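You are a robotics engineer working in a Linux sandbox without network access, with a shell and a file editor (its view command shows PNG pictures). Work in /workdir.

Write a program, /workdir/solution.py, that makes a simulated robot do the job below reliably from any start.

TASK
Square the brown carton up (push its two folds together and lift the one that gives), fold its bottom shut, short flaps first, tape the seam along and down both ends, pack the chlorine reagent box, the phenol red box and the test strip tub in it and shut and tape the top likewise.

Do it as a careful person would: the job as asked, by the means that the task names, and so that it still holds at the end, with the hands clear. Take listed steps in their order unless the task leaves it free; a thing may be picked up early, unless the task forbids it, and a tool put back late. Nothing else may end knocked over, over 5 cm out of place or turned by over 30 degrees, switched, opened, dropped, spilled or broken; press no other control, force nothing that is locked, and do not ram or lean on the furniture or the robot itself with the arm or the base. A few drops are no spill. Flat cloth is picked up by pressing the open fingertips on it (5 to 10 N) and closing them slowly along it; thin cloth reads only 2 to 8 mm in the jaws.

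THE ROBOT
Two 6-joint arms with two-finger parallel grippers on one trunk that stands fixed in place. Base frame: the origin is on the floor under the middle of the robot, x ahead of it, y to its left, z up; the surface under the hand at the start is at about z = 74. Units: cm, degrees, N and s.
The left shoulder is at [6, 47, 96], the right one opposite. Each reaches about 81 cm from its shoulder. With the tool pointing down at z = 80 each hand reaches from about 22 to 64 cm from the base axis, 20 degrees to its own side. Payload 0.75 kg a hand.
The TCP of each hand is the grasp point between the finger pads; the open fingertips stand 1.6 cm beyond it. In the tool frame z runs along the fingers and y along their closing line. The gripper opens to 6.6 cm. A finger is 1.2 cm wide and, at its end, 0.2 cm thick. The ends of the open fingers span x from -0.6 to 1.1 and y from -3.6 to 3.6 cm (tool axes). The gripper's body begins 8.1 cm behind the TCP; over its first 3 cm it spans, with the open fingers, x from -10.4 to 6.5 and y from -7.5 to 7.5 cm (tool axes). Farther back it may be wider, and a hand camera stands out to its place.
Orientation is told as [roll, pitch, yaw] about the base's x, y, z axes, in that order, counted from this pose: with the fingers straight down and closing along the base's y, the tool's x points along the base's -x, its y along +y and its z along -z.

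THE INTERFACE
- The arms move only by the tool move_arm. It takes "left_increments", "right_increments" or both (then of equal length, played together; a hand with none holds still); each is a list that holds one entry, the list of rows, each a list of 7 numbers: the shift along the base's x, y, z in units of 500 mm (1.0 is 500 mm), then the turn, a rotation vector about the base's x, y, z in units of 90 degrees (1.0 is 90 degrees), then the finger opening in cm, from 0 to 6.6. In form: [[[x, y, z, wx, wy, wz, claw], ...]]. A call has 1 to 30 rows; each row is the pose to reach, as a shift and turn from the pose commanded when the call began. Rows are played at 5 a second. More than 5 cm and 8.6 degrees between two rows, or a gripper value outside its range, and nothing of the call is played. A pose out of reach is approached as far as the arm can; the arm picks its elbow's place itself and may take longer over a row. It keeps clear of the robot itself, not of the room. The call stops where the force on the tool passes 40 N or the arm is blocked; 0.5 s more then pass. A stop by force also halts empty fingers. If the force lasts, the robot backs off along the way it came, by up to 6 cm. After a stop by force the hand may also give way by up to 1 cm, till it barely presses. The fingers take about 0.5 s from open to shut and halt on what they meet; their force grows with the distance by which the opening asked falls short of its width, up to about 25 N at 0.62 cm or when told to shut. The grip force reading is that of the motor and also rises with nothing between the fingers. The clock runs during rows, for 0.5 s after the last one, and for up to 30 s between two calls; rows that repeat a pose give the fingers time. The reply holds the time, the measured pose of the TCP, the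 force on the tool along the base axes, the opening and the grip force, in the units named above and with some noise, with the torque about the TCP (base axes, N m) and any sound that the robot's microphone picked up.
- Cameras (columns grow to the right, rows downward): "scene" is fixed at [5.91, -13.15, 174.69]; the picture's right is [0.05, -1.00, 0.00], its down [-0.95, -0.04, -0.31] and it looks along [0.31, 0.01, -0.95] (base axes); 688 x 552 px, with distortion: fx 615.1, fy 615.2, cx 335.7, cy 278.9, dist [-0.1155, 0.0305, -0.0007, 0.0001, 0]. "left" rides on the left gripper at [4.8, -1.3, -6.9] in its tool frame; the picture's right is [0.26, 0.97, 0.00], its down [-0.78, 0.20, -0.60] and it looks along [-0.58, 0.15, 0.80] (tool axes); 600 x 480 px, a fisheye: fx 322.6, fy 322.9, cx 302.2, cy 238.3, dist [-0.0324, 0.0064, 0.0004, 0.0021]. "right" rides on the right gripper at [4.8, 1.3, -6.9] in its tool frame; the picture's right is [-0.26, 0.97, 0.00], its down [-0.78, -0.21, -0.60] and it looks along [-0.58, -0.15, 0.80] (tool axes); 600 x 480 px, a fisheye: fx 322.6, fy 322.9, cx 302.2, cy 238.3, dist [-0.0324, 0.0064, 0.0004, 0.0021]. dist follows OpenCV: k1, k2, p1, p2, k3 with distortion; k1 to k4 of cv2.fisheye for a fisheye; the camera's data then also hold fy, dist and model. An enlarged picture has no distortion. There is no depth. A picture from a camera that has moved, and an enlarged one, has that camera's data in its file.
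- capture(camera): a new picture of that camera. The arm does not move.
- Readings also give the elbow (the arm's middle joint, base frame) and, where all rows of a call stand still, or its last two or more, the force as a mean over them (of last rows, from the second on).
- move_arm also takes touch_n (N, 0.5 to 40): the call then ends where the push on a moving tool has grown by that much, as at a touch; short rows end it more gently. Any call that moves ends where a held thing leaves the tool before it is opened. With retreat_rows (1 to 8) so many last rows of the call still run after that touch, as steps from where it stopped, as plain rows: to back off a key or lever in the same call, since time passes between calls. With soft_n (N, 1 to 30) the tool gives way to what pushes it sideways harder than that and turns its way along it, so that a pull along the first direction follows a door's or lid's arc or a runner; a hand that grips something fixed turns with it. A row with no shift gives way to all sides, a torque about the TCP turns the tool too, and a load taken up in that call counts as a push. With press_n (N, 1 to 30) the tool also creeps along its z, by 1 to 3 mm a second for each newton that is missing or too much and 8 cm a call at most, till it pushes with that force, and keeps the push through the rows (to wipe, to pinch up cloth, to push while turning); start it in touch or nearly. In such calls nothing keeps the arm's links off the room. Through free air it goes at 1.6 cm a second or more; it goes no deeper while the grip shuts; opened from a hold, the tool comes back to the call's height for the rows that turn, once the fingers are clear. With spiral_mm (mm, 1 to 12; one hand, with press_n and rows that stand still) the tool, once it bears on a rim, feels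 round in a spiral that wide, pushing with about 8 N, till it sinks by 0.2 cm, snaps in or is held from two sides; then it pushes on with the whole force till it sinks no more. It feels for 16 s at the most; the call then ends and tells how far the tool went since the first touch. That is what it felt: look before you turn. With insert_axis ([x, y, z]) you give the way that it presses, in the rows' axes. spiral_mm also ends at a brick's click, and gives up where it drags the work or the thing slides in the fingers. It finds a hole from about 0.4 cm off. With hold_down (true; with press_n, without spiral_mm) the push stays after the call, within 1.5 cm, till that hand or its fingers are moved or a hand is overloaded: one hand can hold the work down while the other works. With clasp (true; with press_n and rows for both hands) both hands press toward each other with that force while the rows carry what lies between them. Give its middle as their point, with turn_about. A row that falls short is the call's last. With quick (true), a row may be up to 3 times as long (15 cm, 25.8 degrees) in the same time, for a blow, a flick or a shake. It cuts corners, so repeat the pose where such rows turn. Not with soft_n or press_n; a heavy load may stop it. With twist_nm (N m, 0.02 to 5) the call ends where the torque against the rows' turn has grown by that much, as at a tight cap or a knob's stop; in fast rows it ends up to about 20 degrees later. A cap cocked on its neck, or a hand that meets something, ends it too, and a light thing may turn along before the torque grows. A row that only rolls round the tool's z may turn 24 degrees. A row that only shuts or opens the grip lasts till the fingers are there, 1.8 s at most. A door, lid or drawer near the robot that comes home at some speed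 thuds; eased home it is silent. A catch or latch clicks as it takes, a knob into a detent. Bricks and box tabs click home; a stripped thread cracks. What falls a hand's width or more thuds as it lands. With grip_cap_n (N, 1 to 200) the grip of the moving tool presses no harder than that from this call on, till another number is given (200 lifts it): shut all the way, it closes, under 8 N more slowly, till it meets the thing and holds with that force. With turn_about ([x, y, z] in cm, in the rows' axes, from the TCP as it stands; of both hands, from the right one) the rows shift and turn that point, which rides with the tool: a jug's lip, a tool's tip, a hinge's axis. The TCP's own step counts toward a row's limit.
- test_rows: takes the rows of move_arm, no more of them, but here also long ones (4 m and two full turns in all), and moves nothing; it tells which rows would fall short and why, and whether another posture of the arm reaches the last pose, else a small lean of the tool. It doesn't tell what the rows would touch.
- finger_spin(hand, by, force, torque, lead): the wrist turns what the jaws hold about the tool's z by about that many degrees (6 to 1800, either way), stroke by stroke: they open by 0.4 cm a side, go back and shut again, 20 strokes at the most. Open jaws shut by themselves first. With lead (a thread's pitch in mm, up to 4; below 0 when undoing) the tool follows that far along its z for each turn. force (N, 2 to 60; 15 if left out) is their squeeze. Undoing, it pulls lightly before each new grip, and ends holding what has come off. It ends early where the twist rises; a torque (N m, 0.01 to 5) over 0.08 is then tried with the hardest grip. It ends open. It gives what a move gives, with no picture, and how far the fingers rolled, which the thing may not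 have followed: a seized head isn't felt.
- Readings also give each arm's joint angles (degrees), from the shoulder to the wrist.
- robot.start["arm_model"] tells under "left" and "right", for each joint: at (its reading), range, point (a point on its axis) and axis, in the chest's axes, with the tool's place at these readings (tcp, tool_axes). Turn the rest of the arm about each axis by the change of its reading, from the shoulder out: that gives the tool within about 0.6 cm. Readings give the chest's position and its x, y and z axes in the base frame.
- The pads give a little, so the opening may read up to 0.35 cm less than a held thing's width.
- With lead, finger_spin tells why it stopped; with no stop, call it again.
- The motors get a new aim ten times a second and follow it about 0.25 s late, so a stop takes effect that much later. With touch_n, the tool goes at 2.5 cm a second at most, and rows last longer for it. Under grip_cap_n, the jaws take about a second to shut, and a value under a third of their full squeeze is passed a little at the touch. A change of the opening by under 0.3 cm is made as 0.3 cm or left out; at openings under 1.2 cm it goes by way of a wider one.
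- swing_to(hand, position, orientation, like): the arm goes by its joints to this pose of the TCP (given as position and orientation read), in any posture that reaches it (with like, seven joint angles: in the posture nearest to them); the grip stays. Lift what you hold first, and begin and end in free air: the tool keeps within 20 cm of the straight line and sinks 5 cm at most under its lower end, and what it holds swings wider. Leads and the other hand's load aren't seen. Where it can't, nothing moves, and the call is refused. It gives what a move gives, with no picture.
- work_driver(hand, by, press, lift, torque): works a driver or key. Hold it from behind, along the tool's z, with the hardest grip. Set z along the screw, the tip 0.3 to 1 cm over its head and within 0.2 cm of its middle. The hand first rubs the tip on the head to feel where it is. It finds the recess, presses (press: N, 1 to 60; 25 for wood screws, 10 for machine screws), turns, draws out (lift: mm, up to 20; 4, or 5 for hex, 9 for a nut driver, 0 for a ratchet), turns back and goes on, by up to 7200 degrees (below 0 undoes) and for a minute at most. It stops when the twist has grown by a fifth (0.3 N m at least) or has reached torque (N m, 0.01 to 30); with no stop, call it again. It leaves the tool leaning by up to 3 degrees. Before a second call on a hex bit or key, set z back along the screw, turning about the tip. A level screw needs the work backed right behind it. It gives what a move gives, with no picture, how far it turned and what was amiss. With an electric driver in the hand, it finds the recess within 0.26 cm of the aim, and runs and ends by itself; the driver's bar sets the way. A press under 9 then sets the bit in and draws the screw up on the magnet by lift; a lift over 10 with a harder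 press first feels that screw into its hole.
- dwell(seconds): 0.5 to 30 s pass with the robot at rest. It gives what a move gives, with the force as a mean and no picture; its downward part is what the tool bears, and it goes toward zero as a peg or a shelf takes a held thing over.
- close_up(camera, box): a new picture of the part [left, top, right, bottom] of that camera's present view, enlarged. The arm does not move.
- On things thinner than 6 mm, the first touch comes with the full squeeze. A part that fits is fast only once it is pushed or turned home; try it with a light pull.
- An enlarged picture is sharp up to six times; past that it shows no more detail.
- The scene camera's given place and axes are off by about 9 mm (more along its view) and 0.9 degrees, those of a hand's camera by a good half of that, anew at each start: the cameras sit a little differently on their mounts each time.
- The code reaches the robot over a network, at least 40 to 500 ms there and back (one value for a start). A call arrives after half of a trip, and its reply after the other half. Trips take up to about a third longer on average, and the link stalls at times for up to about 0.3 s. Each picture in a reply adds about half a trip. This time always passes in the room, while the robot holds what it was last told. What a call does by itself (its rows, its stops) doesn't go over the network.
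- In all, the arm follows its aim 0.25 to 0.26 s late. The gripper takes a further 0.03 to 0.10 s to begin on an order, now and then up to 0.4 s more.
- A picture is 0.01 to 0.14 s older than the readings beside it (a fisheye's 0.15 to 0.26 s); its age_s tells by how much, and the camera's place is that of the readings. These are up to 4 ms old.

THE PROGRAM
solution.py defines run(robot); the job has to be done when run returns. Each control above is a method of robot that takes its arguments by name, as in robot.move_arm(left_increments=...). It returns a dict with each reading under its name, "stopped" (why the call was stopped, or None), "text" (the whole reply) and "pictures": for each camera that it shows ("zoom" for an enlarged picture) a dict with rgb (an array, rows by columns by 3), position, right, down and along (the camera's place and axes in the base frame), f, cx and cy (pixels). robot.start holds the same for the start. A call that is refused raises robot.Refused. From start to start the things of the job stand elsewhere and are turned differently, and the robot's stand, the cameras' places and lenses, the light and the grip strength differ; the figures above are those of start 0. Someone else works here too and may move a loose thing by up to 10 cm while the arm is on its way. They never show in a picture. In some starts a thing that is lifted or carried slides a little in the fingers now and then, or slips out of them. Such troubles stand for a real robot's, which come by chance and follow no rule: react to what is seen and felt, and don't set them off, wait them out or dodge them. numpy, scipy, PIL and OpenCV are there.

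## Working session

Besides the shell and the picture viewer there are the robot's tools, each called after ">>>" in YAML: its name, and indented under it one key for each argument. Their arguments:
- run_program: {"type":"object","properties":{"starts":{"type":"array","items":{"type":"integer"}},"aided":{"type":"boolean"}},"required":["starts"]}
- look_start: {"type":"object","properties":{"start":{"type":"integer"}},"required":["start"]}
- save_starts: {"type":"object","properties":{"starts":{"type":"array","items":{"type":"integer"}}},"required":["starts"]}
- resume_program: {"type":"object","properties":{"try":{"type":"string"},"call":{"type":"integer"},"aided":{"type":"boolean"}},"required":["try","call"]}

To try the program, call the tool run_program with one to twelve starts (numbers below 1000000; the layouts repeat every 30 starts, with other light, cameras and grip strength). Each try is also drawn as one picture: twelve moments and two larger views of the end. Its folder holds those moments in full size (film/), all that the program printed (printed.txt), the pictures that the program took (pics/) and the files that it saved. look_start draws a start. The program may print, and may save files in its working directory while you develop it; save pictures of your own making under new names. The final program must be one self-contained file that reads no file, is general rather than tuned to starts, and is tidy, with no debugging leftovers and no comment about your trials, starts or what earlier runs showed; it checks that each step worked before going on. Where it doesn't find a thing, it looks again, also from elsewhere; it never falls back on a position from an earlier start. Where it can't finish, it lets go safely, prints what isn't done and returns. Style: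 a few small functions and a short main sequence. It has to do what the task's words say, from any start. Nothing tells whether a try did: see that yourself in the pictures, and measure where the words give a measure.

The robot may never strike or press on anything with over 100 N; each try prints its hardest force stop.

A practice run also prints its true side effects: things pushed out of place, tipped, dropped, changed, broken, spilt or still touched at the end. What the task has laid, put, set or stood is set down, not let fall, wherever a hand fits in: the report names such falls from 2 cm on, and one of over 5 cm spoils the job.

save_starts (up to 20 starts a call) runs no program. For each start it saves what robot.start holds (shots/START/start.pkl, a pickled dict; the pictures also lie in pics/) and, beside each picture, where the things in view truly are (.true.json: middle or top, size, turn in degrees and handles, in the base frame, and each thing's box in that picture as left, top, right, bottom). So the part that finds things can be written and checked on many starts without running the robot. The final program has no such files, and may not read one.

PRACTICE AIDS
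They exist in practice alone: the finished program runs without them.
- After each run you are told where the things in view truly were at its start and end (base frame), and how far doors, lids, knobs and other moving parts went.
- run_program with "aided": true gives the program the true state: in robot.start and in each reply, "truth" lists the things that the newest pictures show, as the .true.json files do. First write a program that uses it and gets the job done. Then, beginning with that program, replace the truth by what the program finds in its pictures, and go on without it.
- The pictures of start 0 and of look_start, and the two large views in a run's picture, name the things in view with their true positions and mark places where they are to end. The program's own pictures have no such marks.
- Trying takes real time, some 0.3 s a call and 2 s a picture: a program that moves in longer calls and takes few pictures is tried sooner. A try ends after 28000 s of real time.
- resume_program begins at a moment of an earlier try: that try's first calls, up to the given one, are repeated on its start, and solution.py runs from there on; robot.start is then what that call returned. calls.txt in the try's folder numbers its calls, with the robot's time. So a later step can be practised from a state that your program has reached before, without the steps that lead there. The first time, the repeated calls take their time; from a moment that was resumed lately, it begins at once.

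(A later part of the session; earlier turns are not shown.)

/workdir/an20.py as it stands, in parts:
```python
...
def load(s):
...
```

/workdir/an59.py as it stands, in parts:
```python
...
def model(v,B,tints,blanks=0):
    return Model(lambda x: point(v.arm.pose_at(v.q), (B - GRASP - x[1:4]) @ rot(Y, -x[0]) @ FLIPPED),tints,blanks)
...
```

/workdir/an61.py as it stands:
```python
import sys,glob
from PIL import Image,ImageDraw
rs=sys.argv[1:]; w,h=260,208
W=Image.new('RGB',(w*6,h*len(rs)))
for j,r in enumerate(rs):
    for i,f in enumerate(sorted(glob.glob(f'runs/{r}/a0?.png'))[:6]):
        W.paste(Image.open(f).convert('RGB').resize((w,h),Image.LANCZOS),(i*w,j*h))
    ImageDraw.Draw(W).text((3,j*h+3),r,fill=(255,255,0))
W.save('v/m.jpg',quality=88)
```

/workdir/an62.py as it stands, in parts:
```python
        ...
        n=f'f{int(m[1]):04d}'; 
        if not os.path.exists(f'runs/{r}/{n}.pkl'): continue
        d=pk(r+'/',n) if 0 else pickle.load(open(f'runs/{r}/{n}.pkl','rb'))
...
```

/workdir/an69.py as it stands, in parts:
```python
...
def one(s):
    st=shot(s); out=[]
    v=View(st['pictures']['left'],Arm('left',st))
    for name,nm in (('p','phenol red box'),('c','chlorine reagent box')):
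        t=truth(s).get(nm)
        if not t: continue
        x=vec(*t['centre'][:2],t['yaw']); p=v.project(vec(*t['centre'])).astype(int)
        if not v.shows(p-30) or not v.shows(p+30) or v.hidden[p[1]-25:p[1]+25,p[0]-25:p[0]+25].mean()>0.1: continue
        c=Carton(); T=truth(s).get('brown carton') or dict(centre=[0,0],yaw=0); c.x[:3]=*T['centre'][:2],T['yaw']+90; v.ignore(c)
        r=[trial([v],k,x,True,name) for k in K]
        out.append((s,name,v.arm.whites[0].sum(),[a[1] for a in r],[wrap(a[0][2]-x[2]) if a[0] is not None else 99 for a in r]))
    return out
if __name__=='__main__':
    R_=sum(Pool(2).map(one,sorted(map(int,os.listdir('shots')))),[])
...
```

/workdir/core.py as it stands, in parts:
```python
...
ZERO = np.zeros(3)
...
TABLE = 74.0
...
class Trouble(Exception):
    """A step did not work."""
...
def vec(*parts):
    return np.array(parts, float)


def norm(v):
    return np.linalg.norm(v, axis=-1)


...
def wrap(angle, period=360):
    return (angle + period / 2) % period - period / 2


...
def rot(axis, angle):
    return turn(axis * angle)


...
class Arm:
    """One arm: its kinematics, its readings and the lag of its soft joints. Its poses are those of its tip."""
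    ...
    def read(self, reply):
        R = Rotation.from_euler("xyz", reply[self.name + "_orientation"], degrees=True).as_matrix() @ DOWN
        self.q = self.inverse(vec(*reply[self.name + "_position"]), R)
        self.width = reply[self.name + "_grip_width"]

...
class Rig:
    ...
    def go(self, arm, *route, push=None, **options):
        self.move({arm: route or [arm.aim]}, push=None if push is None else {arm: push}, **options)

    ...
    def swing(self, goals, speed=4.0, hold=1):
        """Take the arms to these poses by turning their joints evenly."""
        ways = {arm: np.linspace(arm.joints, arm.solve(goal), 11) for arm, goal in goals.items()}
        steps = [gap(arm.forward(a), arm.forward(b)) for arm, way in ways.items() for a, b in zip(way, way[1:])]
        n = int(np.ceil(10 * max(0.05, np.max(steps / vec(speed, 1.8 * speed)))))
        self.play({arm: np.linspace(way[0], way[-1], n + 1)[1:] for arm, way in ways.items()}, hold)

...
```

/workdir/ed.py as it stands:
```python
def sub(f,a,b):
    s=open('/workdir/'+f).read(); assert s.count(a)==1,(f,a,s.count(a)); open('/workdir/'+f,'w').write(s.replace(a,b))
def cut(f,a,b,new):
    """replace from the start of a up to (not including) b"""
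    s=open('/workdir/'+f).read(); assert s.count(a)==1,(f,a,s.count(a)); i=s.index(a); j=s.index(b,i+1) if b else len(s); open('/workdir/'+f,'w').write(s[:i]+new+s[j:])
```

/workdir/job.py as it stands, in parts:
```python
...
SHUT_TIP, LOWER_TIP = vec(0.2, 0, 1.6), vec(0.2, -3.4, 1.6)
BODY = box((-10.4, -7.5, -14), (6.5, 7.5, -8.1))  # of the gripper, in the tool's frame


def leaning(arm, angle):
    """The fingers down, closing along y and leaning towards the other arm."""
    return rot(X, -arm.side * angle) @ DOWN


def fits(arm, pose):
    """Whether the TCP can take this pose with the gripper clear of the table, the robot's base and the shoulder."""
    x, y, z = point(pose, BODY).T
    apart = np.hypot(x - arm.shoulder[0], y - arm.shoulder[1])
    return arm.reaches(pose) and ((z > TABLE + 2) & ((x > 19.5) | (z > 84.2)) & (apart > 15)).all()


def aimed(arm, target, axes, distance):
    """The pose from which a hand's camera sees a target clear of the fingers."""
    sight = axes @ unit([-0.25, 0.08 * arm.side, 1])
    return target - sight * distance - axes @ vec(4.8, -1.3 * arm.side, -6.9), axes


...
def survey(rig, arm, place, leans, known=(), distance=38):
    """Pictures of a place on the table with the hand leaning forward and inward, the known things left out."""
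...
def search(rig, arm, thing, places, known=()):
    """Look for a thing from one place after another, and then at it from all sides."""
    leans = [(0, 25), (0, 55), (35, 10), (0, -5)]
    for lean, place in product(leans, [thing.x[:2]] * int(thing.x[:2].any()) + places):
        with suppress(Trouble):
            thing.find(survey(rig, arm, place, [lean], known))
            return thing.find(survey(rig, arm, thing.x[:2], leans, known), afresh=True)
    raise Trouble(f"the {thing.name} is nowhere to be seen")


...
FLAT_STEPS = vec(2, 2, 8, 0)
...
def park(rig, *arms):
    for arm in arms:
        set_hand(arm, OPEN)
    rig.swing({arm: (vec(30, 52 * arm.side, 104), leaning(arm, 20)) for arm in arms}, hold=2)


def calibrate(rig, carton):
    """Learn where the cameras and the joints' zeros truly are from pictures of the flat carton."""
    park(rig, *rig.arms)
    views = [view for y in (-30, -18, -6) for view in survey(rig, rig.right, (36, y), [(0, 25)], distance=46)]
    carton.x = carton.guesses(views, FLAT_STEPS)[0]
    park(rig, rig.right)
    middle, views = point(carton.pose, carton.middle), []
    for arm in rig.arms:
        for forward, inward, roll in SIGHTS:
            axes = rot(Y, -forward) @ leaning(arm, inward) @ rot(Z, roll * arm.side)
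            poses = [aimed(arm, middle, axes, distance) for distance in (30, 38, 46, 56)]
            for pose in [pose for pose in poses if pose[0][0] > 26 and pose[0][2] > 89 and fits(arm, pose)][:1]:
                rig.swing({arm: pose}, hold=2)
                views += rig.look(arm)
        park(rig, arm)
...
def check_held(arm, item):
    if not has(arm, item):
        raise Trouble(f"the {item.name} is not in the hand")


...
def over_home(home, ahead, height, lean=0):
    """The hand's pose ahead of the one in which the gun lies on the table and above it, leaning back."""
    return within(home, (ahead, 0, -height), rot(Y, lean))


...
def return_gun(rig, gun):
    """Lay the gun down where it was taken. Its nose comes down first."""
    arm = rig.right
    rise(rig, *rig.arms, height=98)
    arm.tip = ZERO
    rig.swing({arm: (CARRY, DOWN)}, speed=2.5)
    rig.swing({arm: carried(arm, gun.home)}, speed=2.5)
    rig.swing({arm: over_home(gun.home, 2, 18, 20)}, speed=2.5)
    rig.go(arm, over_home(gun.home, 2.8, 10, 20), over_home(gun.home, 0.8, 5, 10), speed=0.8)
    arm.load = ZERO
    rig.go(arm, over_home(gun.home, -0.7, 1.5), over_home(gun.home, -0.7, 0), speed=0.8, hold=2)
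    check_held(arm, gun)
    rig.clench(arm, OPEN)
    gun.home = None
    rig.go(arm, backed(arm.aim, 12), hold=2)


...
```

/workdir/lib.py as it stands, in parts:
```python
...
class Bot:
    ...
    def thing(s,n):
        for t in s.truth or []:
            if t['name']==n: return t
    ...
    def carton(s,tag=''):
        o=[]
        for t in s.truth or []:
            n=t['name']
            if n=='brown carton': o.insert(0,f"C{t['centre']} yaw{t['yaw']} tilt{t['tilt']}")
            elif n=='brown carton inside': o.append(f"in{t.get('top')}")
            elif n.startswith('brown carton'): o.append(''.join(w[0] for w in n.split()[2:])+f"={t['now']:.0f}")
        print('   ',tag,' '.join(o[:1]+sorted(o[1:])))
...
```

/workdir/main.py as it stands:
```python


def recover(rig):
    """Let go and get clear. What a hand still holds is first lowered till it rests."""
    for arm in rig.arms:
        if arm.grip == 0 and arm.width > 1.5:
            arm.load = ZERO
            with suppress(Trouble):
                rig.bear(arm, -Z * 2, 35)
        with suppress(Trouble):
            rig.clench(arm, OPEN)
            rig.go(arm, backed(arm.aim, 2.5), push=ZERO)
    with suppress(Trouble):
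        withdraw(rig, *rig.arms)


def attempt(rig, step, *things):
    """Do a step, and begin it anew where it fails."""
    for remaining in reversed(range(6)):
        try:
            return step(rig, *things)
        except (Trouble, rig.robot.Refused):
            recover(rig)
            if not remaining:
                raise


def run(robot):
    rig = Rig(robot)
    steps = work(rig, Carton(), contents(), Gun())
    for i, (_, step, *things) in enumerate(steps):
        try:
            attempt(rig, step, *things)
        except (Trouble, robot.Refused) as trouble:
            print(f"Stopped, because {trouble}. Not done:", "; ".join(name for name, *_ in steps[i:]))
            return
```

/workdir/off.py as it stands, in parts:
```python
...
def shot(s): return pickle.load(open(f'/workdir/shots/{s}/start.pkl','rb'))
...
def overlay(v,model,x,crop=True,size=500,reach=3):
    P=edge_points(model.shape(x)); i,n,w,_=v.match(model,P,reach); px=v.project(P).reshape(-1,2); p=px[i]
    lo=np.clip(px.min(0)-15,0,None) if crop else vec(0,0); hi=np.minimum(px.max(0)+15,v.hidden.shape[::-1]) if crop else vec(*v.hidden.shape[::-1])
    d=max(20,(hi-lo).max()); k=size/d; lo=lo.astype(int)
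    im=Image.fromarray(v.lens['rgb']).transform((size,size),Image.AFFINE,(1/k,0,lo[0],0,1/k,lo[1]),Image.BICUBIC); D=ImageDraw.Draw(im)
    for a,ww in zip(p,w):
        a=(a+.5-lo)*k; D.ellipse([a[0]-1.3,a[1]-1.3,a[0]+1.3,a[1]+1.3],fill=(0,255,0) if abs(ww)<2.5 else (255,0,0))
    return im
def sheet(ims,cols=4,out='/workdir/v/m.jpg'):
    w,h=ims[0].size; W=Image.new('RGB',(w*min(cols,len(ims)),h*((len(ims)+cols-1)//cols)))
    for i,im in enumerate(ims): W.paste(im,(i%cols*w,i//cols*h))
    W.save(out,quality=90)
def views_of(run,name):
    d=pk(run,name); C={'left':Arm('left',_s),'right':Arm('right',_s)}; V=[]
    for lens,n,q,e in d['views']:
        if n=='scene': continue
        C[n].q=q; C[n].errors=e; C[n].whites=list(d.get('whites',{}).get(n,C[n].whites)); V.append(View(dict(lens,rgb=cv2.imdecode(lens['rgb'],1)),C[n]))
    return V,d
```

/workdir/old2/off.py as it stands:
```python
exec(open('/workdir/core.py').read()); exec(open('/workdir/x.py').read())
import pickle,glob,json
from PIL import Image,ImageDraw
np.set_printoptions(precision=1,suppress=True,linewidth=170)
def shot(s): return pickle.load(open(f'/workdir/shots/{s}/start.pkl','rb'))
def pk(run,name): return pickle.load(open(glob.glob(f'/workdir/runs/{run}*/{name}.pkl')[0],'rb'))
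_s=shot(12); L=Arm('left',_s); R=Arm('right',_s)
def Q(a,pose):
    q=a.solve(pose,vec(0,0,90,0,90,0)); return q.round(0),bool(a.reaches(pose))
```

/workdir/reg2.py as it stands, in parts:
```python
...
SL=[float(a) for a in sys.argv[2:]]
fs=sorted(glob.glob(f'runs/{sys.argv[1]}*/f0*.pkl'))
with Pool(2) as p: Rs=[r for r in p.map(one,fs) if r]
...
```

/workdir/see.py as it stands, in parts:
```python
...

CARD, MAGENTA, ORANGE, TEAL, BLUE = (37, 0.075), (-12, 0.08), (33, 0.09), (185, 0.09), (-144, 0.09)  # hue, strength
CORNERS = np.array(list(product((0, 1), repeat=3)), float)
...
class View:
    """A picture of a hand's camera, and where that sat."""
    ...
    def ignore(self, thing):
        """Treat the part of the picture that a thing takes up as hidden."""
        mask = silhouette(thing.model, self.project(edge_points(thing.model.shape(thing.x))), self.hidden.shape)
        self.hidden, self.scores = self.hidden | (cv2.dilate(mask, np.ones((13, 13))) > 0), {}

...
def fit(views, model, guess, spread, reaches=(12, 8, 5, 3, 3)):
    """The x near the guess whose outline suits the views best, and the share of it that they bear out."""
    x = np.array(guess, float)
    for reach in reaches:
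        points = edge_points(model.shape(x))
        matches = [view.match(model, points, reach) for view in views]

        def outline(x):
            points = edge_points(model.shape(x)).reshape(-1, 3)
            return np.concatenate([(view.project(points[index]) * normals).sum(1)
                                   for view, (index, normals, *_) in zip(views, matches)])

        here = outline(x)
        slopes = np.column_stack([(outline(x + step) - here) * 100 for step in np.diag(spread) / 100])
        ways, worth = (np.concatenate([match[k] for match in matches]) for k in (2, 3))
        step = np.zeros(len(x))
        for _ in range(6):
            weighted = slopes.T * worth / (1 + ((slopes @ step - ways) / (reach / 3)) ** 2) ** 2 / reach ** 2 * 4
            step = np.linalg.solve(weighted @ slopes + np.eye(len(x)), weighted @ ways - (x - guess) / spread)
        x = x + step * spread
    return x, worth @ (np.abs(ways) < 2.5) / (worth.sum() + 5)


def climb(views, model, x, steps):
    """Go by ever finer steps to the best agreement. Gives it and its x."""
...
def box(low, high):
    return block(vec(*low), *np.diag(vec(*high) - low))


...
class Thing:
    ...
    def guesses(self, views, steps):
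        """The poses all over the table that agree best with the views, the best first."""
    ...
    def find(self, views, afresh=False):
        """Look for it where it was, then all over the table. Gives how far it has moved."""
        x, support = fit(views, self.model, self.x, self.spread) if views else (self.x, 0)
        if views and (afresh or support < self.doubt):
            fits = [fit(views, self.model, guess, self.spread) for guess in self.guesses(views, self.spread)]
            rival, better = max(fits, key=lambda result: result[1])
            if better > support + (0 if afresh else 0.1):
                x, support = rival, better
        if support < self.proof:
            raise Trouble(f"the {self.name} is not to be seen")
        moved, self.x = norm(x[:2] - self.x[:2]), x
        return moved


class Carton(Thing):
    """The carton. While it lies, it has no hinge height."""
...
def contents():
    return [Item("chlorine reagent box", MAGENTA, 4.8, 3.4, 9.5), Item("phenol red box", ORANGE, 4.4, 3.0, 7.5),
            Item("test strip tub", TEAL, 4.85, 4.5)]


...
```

```bash
cd /workdir; cat > an70.py <<'E'
from off import *
import off,os,sys,re
from multiprocessing import Pool
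K=(0.09,0.07,0.06)
def one(r):
    out=[]
    for f in sorted(glob.glob(r+'/f0*.pkl')):
        d=pickle.load(open(f,'rb'))
        if d['name'][:2] not in('ph','ch') or not d['views']: continue
        off.pk=lambda a,b:d
        V,_=off.views_of(r,f); t=d['known'].get(d['name'])
        if not t or t['centre'][2]>77 or t['tilt']>5: continue
        T=d['known'].get('brown carton')
        if int(f[-8:-4])<130 and T and T['centre'][2]<75:
            c=Carton(); c.x[:3]=*T['centre'][:2],T['yaw']+90
            if len(V)>1 or not d['x'][:2].any(): [v.ignore(c) for v in V]
        res=[]
        for k in K:
            p=d['name'][0]=='p'; th=contents()[p]; th.model=th.model._replace(tints=((33,k) if p else (-12,k-0.01),)); th.x=d['x'].copy()
            try: th.find(V,len(V)>1); s=fit(V,th.model,th.x,th.spread)[1]
            except Trouble: s=0
            res.append((s,norm(th.x[:2]-t['centre'][:2]),abs(wrap(th.x[2]-t['yaw'])),*th.x[:2]))
        out.append((r[5:],f[-9:-4],d['name'][0],len(V),np.array(res)))
    return out
if __name__=='__main__':
    R_=sum(Pool(2).map(one,sorted(glob.glob('runs/133_*'))),[])
    for n in 'pc':
        r=[x for x in R_ if x[2]==n]; A=np.array([x[4] for x in r])
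        print(n,len(r),'sup p10',np.percentile(A[:,:,0],10,axis=0),'med',np.median(A[:,:,0],0),'err med',np.median(A[:,:,1],0),'yaw',np.median(A[:,:,2],0),'shift',np.median(norm(A[:,2,3:]-A[:,0,3:])))
        for x in r:
            if (x[4][:,0]<0.5).any() or (x[4][:,1]>2).any() or (x[4][:,2]>8).any(): print('  ',*x[:4],x[4][:,:3].T.round(1).tolist())
E
time python3 an70.py
```

```text
p 95 sup p10 [0.72 0.8  0.8 ] med [0.89 0.89 0.89] err med [0.41 0.42 0.42] yaw [0.41 0.41 0.38] shift 0.01314446411801366
   133_start50 f0050 p 1 [[0.6, 0.5, 0.6], [2.2, 0.7, 0.6], [178.3, 3.7, 0.2]]
   133_start50 f0511 p 1 [[0.5, 0.7, 0.7], [0.5, 2.3, 0.5], [0.2, 178.3, 0.2]]
   133_start50 f0558 p 1 [[0.0, 0.7, 0.6], [2.3, 0.4, 2.3], [179.0, 0.3, 178.0]]
   133_start52 f0052 p 1 [[0.6, 0.6, 0.8], [2.7, 2.7, 1.0], [179.2, 179.7, 0.7]]
   133_start53 f0060 p 1 [[0.0, 0.6, 0.5], [33.7, 37.3, 34.7], [103.0, 124.0, 104.7]]
c 69 sup p10 [0.73 0.77 0.77] med [0.88 0.88 0.89] err med [0.49 0.48 0.48] yaw [0.49 0.45 0.48] shift 0.01728022327791673
   133_start48 f0047 c 1 [[0.7, 0.7, 0.7], [3.3, 3.3, 3.2], [88.8, 89.1, 86.7]]
   133_start49 f0057 c 1 [[0.5, 0.6, 0.7], [2.7, 0.1, 0.1], [180.0, 0.5, 0.6]]
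   133_start49 f0070 c 1 [[0.5, 0.6, 0.7], [0.2, 0.2, 0.2], [0.1, 0.2, 0.3]]
   133_start57 f0506 c 1 [[0.8, 0.8, 0.8], [2.5, 2.4, 2.4], [179.9, 179.9, 180.0]]
   133_start59 f0052 c 1 [[0.6, 0.6, 0.6], [3.7, 3.7, 3.7], [178.6, 178.6, 178.7]]
real	2m53.395s
user	5m3.285s
sys	0m0.819s
```

```bash
cd /workdir; grep -E 'phenol|TROUB' runs/133_start50/log.txt | cut -c1-150; grep -E 'phenol|TROUB' runs/133_start53/log.txt | head -5| cut -c1-150; cat > an71.py <<'E'
from off import *
import off
ims=[]
for r,n in (('133_start50','f0511'),('133_start50','f0558'),('133_start53','f0060'),('133_start57','f0506')):
    d=pickle.load(open(f'runs/{r}/{n}.pkl','rb')); off.pk=lambda a,b:d; V,_=off.views_of(r,n); t=d['known'][d['name']]
    p=d['name'][0]=='p'
    for k in (0.09,0.06):
        th=contents()[p]; th.model=th.model._replace(tints=((33,k) if p else (-12,k-0.01),)); th.x=d['x'].copy()
        if r.endswith('53'):
            T=d['known']['brown carton']; c=Carton(); c.x[:3]=*T['centre'][:2],T['yaw']+90; V[0].ignore(c)
        x,s=fit(V,th.model,th.x,th.spread)
        try: th.find(V)
        except Trouble: pass
        print(r,n,k,d['x'],x,round(s,2),th.x,t['centre'],t['yaw'])
        ims.append(overlay(V[0],th.model,th.x,size=400,crop=not (r.endswith('53') and k==0.09)))
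sheet(ims,4)
E
python3 an71.py
```

```text
[50] find phenol l [38.3 24.3 49.3] err [0.5 -0.6 -1.7] s0.47 moved 45.4
[56] find phenol lll [38.3 24.5 410.9] err [0.5 -0.4 -0.1] s0.76 moved 0.3
[85] find phenol l [38.2 24.5 410.8] err [0.4 -0.4 -0.2] s0.81 moved 0.1
[101] find phenol l [27.1 25.8 0.2] err [0.3 -0.4 0.2] s0.89 moved 0.2
[509] NOT FOUND phenol red box 0.0 [26.8 26.2 0]
[511] find phenol l [27.1 25.8 0.1] err [0.3 -0.4 0.1] s0.56 moved 0.1
[513] find phenol l [27 25.8 0] err [0.2 -0.4 0] s0.65 moved 0.2
[548] == 10 pack the phenol red box t=987
[554] NOT FOUND phenol red box 0.0 [26.8 26.2 0]
[556] find phenol l [27.2 28.5 179] err [0.4 2.3 179] s0.76 moved 2.6
[558] find phenol l [27 25.8 360] err [0.2 -0.4 0] s0.60 moved 2.6
[572] find phenol l [27.2 25.9 360.2] err [0.4 -0.3 0.2] s0.93 moved 0.2
[60] NOT FOUND phenol red box 0.37 [29.6 16.2 103]
[62] find phenol l [29.9 16.3 103.5] err [0.3 0.1 0.5] s0.92 moved 34.1
[66] find phenol ll [29.8 16.3 104] err [0.2 0.1 1] s0.91 moved 0.1
[95] find phenol l [30 16.2 103.4] err [0.4 -0 0.4] s0.88 moved 0.2
[110] find phenol l [27 16 0.1] err [0.2 -0 0.1] s0.89 moved 0.0
133_start50 f0511 0.09 [27.11 25.84  0.19] [27.15 25.8   0.25] 0.52 [27.15 25.8   0.25] [26.8, 26.2, 75.5] 0.0
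133_start50 f0511 0.06 [27.11 25.84  0.19] [27.14 25.8  -0.21] 0.8 [27.14 25.8  -0.21] [26.8, 26.2, 75.5] 0.0
133_start50 f0558 0.09 [ 27.15  28.45 179.  ] [ 27.09  28.41 179.08] 0.41 [ 27.15  28.45 179.  ] [26.8, 26.2, 75.5] 0.0
133_start50 f0558 0.06 [ 27.15  28.45 179.  ] [ 27.11  28.44 177.99] 0.64 [ 27.11  28.44 177.99] [26.8, 26.2, 75.5] 0.0
133_start53 f0060 0.09 [0. 0. 0.] [0. 0. 0.] 0.0 [0. 0. 0.] [29.6, 16.2, 75.5] 103.0
133_start53 f0060 0.06 [0. 0. 0.] [0. 0. 0.] 0.0 [ 57.14  -4.87 358.33] [29.6, 16.2, 75.5] 103.0
133_start57 f0506 0.09 [ 26.85  19.15 178.9 ] [ 27.31  18.95 179.91] 0.84 [ 27.31  18.95 179.91] [27.2, 16.5, 75.7] 0.0
133_start57 f0506 0.06 [ 26.85  19.15 178.9 ] [ 27.29  18.95 179.96] 0.81 [ 27.29  18.95 179.96] [27.2, 16.5, 75.7] 0.0
```

View /workdir/v/m.jpg

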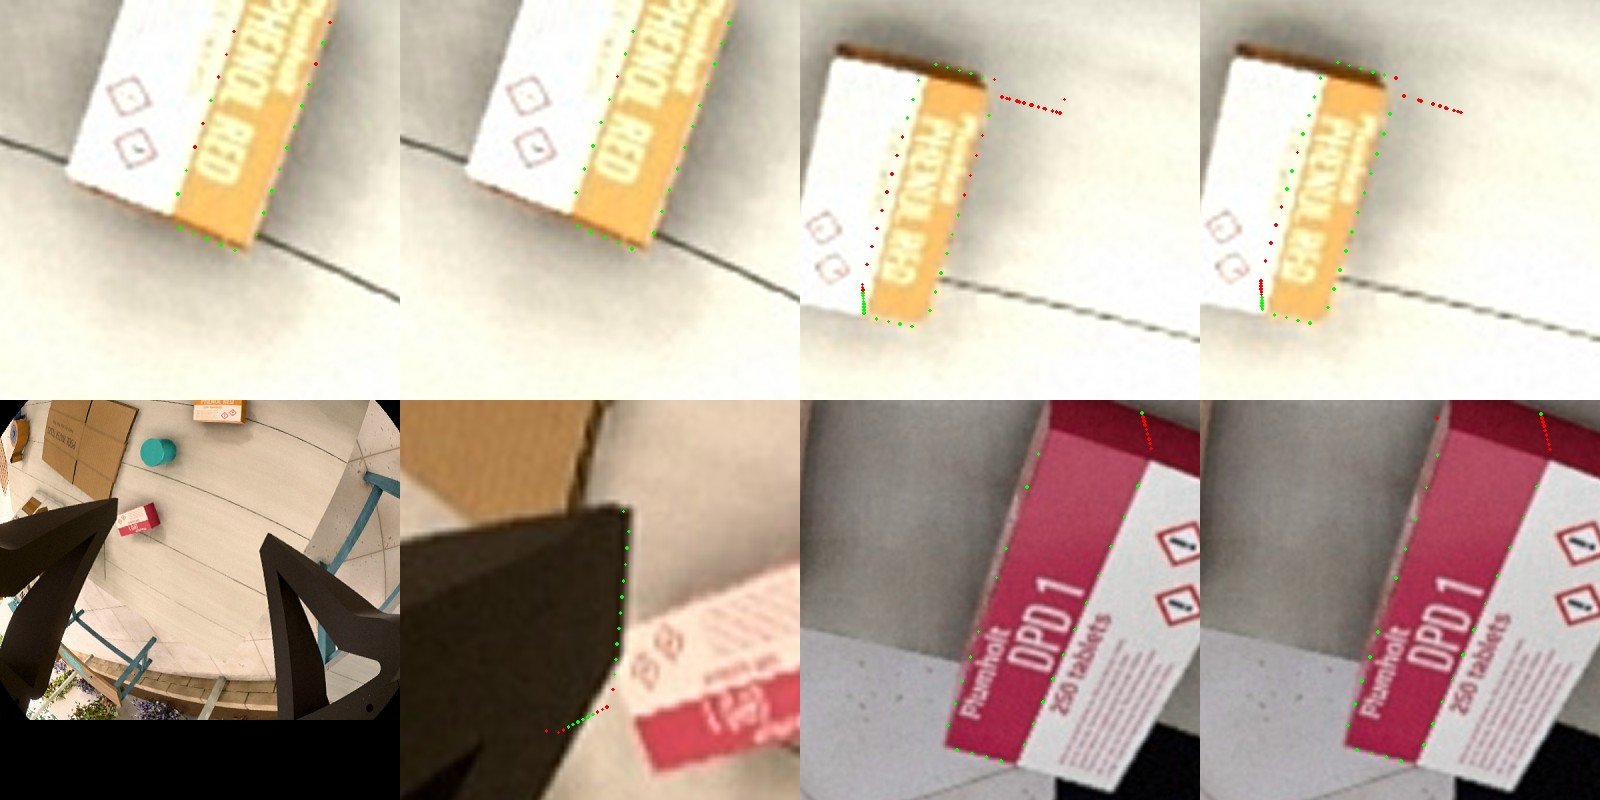

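```bash
cd /workdir; grep -E 'chlori|TROUB' runs/133_start57/log.txt | cut -c1-130; cat > an72.py <<'E'
from off import *
exec(open('job.py').read())
leans=[(0,25),(0,55),(35,10),(0,-5),(-30,25),(-30,-10),(-25,50)]
print(leans)
for arm,ys in ((L,range(36,-20,-8)),(R,range(-70,-30,8))):
    for x in (22,27,34,42,50,56,62):
        print(x,' '.join(f'{y:4d}:'+''.join('x' if fits(arm,aimed(arm,vec(x,y,TABLE),rot(Y,-f)@leaning(arm,i),38)) else '.' for f,i in leans) for y in ys))
    print()
print([aimed(L,vec(42,16,TABLE),rot(Y,-f)@leaning(L,i),38)[0] for f,i in leans])
E
python3 an72.py
```

```text
[45] find chlori l [36.8 6.7 51] err [-0.4 -0.1 -0] s0.88 moved 37.4
[51] find chlori lll [36.7 6.7 411] err [-0.5 -0.1 -0] s0.92 moved 0.1
[74] find chlori l [36.7 6.4 410.7] err [-0.5 -0.4 -0.3] s0.88 moved 0.3
[89] find chlori l [26.8 16.2 0.2] err [-0.4 -0.3 0.2] s0.85 moved 0.3
[476] == 9 pack the chlorine reagent box t=861
[482] NOT FOUND chlorine reagent box 0.0 [27.2 16.5 0]
[484] find chlori l [26.9 16.3 0] err [-0.3 -0.2 0] s0.76 moved 0.2
[488] find chlori ll [26.8 19.1 178.9] err [-0.4 2.6 178.9] s0.65 moved 2.8
[506] find chlori l [27.3 18.9 179.9] err [0.1 2.4 179.9] s0.84 moved 0.5
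[509] TROUBLE the chlorine reagent box is not in the hand ['pack', '__enter__', 'holding']
[523] NOT FOUND chlorine reagent box 0.0 [26.4 17.7 0]
[525] find chlori l [26.1 17.4 361.2] err [-0.3 -0.3 1.2] s0.66 moved 1.9
[529] find chlori ll [26.1 17.5 359.4] err [-0.3 -0.2 -0.6] s0.87 moved 0.0
[547] find chlori l [26.4 17.4 359.5] err [0 -0.3 -0.5] s0.88 moved 0.4
[(0, 25), (0, 55), (35, 10), (0, -5), (-30, 25), (-30, -10), (-25, 50)]
22   36:.x..xxx   28:...xxxx   20:...xxxx   12:..xxx..    4:x.xxx.x   -4:x.x.x.x  -12:xxx.x.x
27   36:.x..xxx   28:...xxxx   20:...xx.x   12:x.xxx.x    4:x.xxx.x   -4:xxx.x.x  -12:xxx.x.x
34   36:xx.xx.x   28:xx.xx.x   20:xx.xx.x   12:xxxxx.x    4:xxx.x.x   -4:xxx.x.x  -12:xxx...x
42   36:xx.x..x   28:xx.xx.x   20:xx.xx.x   12:xxxx..x    4:xxx...x   -4:xxx...x  -12:xxx...x
50   36:xx.x...   28:xx.x..x   20:xxxx..x   12:xxx...x    4:xxx...x   -4:xxx...x  -12:.xx...x
56   36:xxxx...   28:xxxx...   20:xxx....   12:xxx....    4:xxx....   -4:.xx....  -12:.xx....
62   36:xxx....   28:xxx....   20:xxx....   12:xxx....    4:.xx....   -4:.xx....  -12:.xx....

22  -70:x.x..x.  -62:x...xx.  -54:xx..xx.  -46:.x..xxx  -38:.x..xxx
27  -70:x.x..x.  -62:x....x.  -54:xx..xx.  -46:.x..xxx  -38:.x..xxx
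34  -70:x.xx.x.  -62:x..x.x.  -54:xx.x.x.  -46:xx.xxxx  -38:xx.xx.x
42  -70:x.xx...  -62:x..x...  -54:x..x...  -46:xx.x...  -38:xx.x..x
50  -70:..xx...  -62:x.xx...  -54:x..x...  -46:xx.x...  -38:xx.x...
56  -70:..xx...  -62:..xx...  -54:x.xx...  -46:x.xx...  -38:xxxx...
62  -70:..x....  -62:..xx...  -54:..xx...  -46:x.xx...  -38:x.x....

[array([ 37.61,  27.13, 101.75]), array([37.61, 39.51, 92.47]), array([21.38, 19.57, 95.8 ]), array([ 37.61,  11.76, 103.6 ]), array([ 52.07,  27.13, 100.23]), array([ 52.76,   9.2 , 101.41]), array([46.66, 37.82, 94.39])]
```

```bash
cd /workdir; python3 - <<'E'
from ed import *
sub('see.py',"(37, 0.075), (-12, 0.08), (33, 0.09),","(37, 0.075), (-12, 0.06), (33, 0.07),")
sub('see.py',"""    x = np.array(guess, float)
    for reach in reaches:""","""    x = np.array(guess, float)
    if not views:
        return x, 0
    for reach in reaches:""")
sub('see.py',"""        x, support = fit(views, self.model, self.x, self.spread) if views else (self.x, 0)
        if views and (afresh or support < self.doubt):""","""        x, support = fit(views, self.model, self.x, self.spread)
        if afresh or support < self.doubt:""")
sub('job.py',"""BODY = box((-10.4, -7.5, -14), (6.5, 7.5, -8.1))  # of the gripper, in the tool's frame
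""","""BODY = box((-10.4, -7.5, -14), (6.5, 7.5, -8.1))  # of the gripper, in the tool's frame
LEANS = [(0, 25), (0, 55), (35, 10), (0, -5)]  # forward and inward, of a hand that looks at the table
NEAR_LEANS = [(-30, 25), (-30, -10), (-25, 50)]  # near the robot few of those have room
""")
sub('job.py',"""    leans = [(0, 25), (0, 55), (35, 10), (0, -5)]
    for lean, place in product(leans, [thing.x[:2]] * int(thing.x[:2].any()) + places):
        with suppress(Trouble):
            thing.find(survey(rig, arm, place, [lean], known))
            return thing.find(survey(rig, arm, thing.x[:2], leans, known), afresh=True)
""","""    for lean, place in product(LEANS, [thing.x[:2]] * int(thing.x[:2].any()) + places):
        with suppress(Trouble):
            thing.find(survey(rig, arm, place, [lean], known))
            leans = LEANS + NEAR_LEANS if thing.x[0] < 32 else LEANS
            return thing.find(survey(rig, arm, thing.x[:2], leans, known), afresh=True)
""")
sub('job.py','''def calibrate(rig, carton):
    """Learn where the cameras and the joints' zeros truly are from pictures of the flat carton."""
    park(rig, *rig.arms)
    views = [view for y in (-30, -18, -6) for view in survey(rig, rig.right, (36, y), [(0, 25)], distance=46)]
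    carton.x = carton.guesses(views, FLAT_STEPS)[0]
    park(rig, rig.right)
    middle''','''def glimpse(rig, carton):
    """Find the flat carton roughly, with cameras that are not known yet."""
    park(rig, *rig.arms)
    for lean, arm in product(LEANS, rig.arms[::-1]):
        views = [view for y in (-30, -18, -6) for view in survey(rig, arm, (36, y), [lean], distance=46)]
        park(rig, arm)
        area, carton.x = climb(views, carton.model, carton.guesses(views, FLAT_STEPS)[0], FLAT_STEPS)
        if area > carton.area / 3:
            return
    raise Trouble("the carton is nowhere to be seen")


def calibrate(rig, carton):
    """Learn where the cameras and the joints' zeros truly are from pictures of the flat carton."""
    glimpse(rig, carton)
    middle''')
sub('job.py','''    rig.swing({arm: over_home(gun.home, 2, 18, 20)}, speed=2.5)
    rig.go(arm, over_home(gun.home, 2.8, 10, 20), over_home(gun.home, 0.8, 5, 10), speed=0.8)
    arm.load = ZERO
''','''    rig.swing({arm: over_home(gun.home, 2, 18, 20)}, speed=2.5, hold=3)
    check_held(arm, gun)
    rig.go(arm, over_home(gun.home, 2.8, 10, 20), over_home(gun.home, 0.8, 5, 10), speed=0.8)
    check_held(arm, gun)
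    arm.load = ZERO
''')
E
cat > an73.py <<'E'
from off import *
for r in sorted(glob.glob('runs/13[23]_*')):
    a=Arm('right',shot(12)); V=[]
    for f in sorted(glob.glob(r+'/pics/*_right.json'))[1:4]:
        j={k:np.array(v) if isinstance(v,list) else v for k,v in json.load(open(f)).items()}; j['rgb']=np.array(Image.open(f[:-4]+'png').convert('RGB')); V.append(View(j,a))
    c=Carton(); t=time.time(); ar,x=climb(V,c.model,c.guesses(V,vec(2,2,8,0))[0],vec(2,2,8,0)); print(r,len(V),round(ar),x,round(time.time()-t,1))
E
python3 an73.py
```

```text
runs/132_start0 3 2062 [ 32.17 -10.8  -16.     2.  ] 3.7
runs/132_start1 3 2140 [ 39.26 -14.23   4.     2.  ] 1.4
runs/132_start11 3 1870 [ 42.9  -11.03  -6.     2.  ] 1.0
runs/132_start12 3 1942 [36.19 -2.3  10.    2.  ] 1.1
runs/132_start13 3 2221 [ 39.   -20.06 -20.     2.  ] 2.3
runs/132_start14 3 2043 [ 42.86  -3.46 -14.     2.  ] 1.0
runs/132_start15 3 1820 [ 37.01  -8.92 -18.     2.  ] 2.3
runs/132_start17 3 1918 [ 39.78 -28.59  10.     2.  ] 1.9
runs/132_start3 3 1873 [36.52 -8.69 26.    2.  ] 1.2
runs/132_start5 3 1737 [ 35.09 -18.03  12.     2.  ] 3.3
runs/132_start7 3 2037 [ 41.02 -15.83  -4.     2.  ] 2.0
runs/132_start8 3 2014 [ 36.34 -14.96   8.     2.  ] 2.5
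runs/133_start48 3 2041 [ 35.78 -18.69  28.     2.  ] 2.3
runs/133_start49 3 2082 [ 30.6  -14.55 -16.     2.  ] 1.0
runs/133_start50 3 1986 [ 36.17  -6.96 -24.     2.  ] 1.3
runs/133_start51 3 2088 [ 38.95 -18.71  -2.     2.  ] 4.8
runs/133_start52 3 1983 [ 36.27 -17.91  -4.     2.  ] 2.9
runs/133_start53 3 1887 [ 41.13 -10.85 -10.     2.  ] 2.2
runs/133_start54 3 1845 [ 36.77 -15.01   0.     2.  ] 1.5
runs/133_start55 3 1885 [ 45.31 -12.55   4.     2.  ] 1.6
runs/133_start56 3 1537 [ 43.62 -19.58   0.     2.  ] 3.3
runs/133_start57 3 1789 [ 41.54 -21.01  -2.     2.  ] 2.6
runs/133_start58 3 1930 [33.68 -7.48 34.    2.  ] 3.3
runs/133_start59 3 1811 [38.24 -5.03 16.    2.  ] 2.5
```

```bash
cd /workdir; python3 - <<'E'
from ed import *
sub('main.py',"""        if arm.grip == 0 and arm.width > 1.5:
            arm.load = ZERO
""","""        arm.load = ZERO
        if arm.grip == 0 and arm.width > 1.5:
""")
E
for r in runs/133_*; do echo $r $(grep '== end' $r/log.txt); grep -E 'TROUB|RANGE|TEXT|stayed False|STOP.*force' $r/log.txt | cut -c1-170 | grep -v nowhere; done; python3 an61.py 133_start{48,49,50,52,53,54,55,56,57,59}
```

```text
runs/133_start48 [778] == end t=1560
runs/133_start49 [820] == end t=1597
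runs/133_start50 [794] == end t=1471
runs/133_start51
runs/133_start52 [815] == end t=1626
runs/133_start53 [747] == end t=1488
runs/133_start54 [792] == end t=1484
[85] TROUBLE the chlorine reagent box is not in the hand ['clear_table', 'put', 'check_held']
runs/133_start55 [749] == end t=1415
runs/133_start56 [758] == end t=1731
runs/133_start57 [808] == end t=1501
[509] TROUBLE the chlorine reagent box is not in the hand ['pack', '__enter__', 'holding']
runs/133_start58
[415] STOP stopped in row 6 (right hand): the force on the tool passed its limit at 44 N (the readings are from after the stop); the commande
[415] TROUBLE stopped in row 6 (right hand): the force on the tool passed its limit at 44 N (the readings are from after the stop); the commanded pose is now the measured
runs/133_start59 [748] == end t=1552
```

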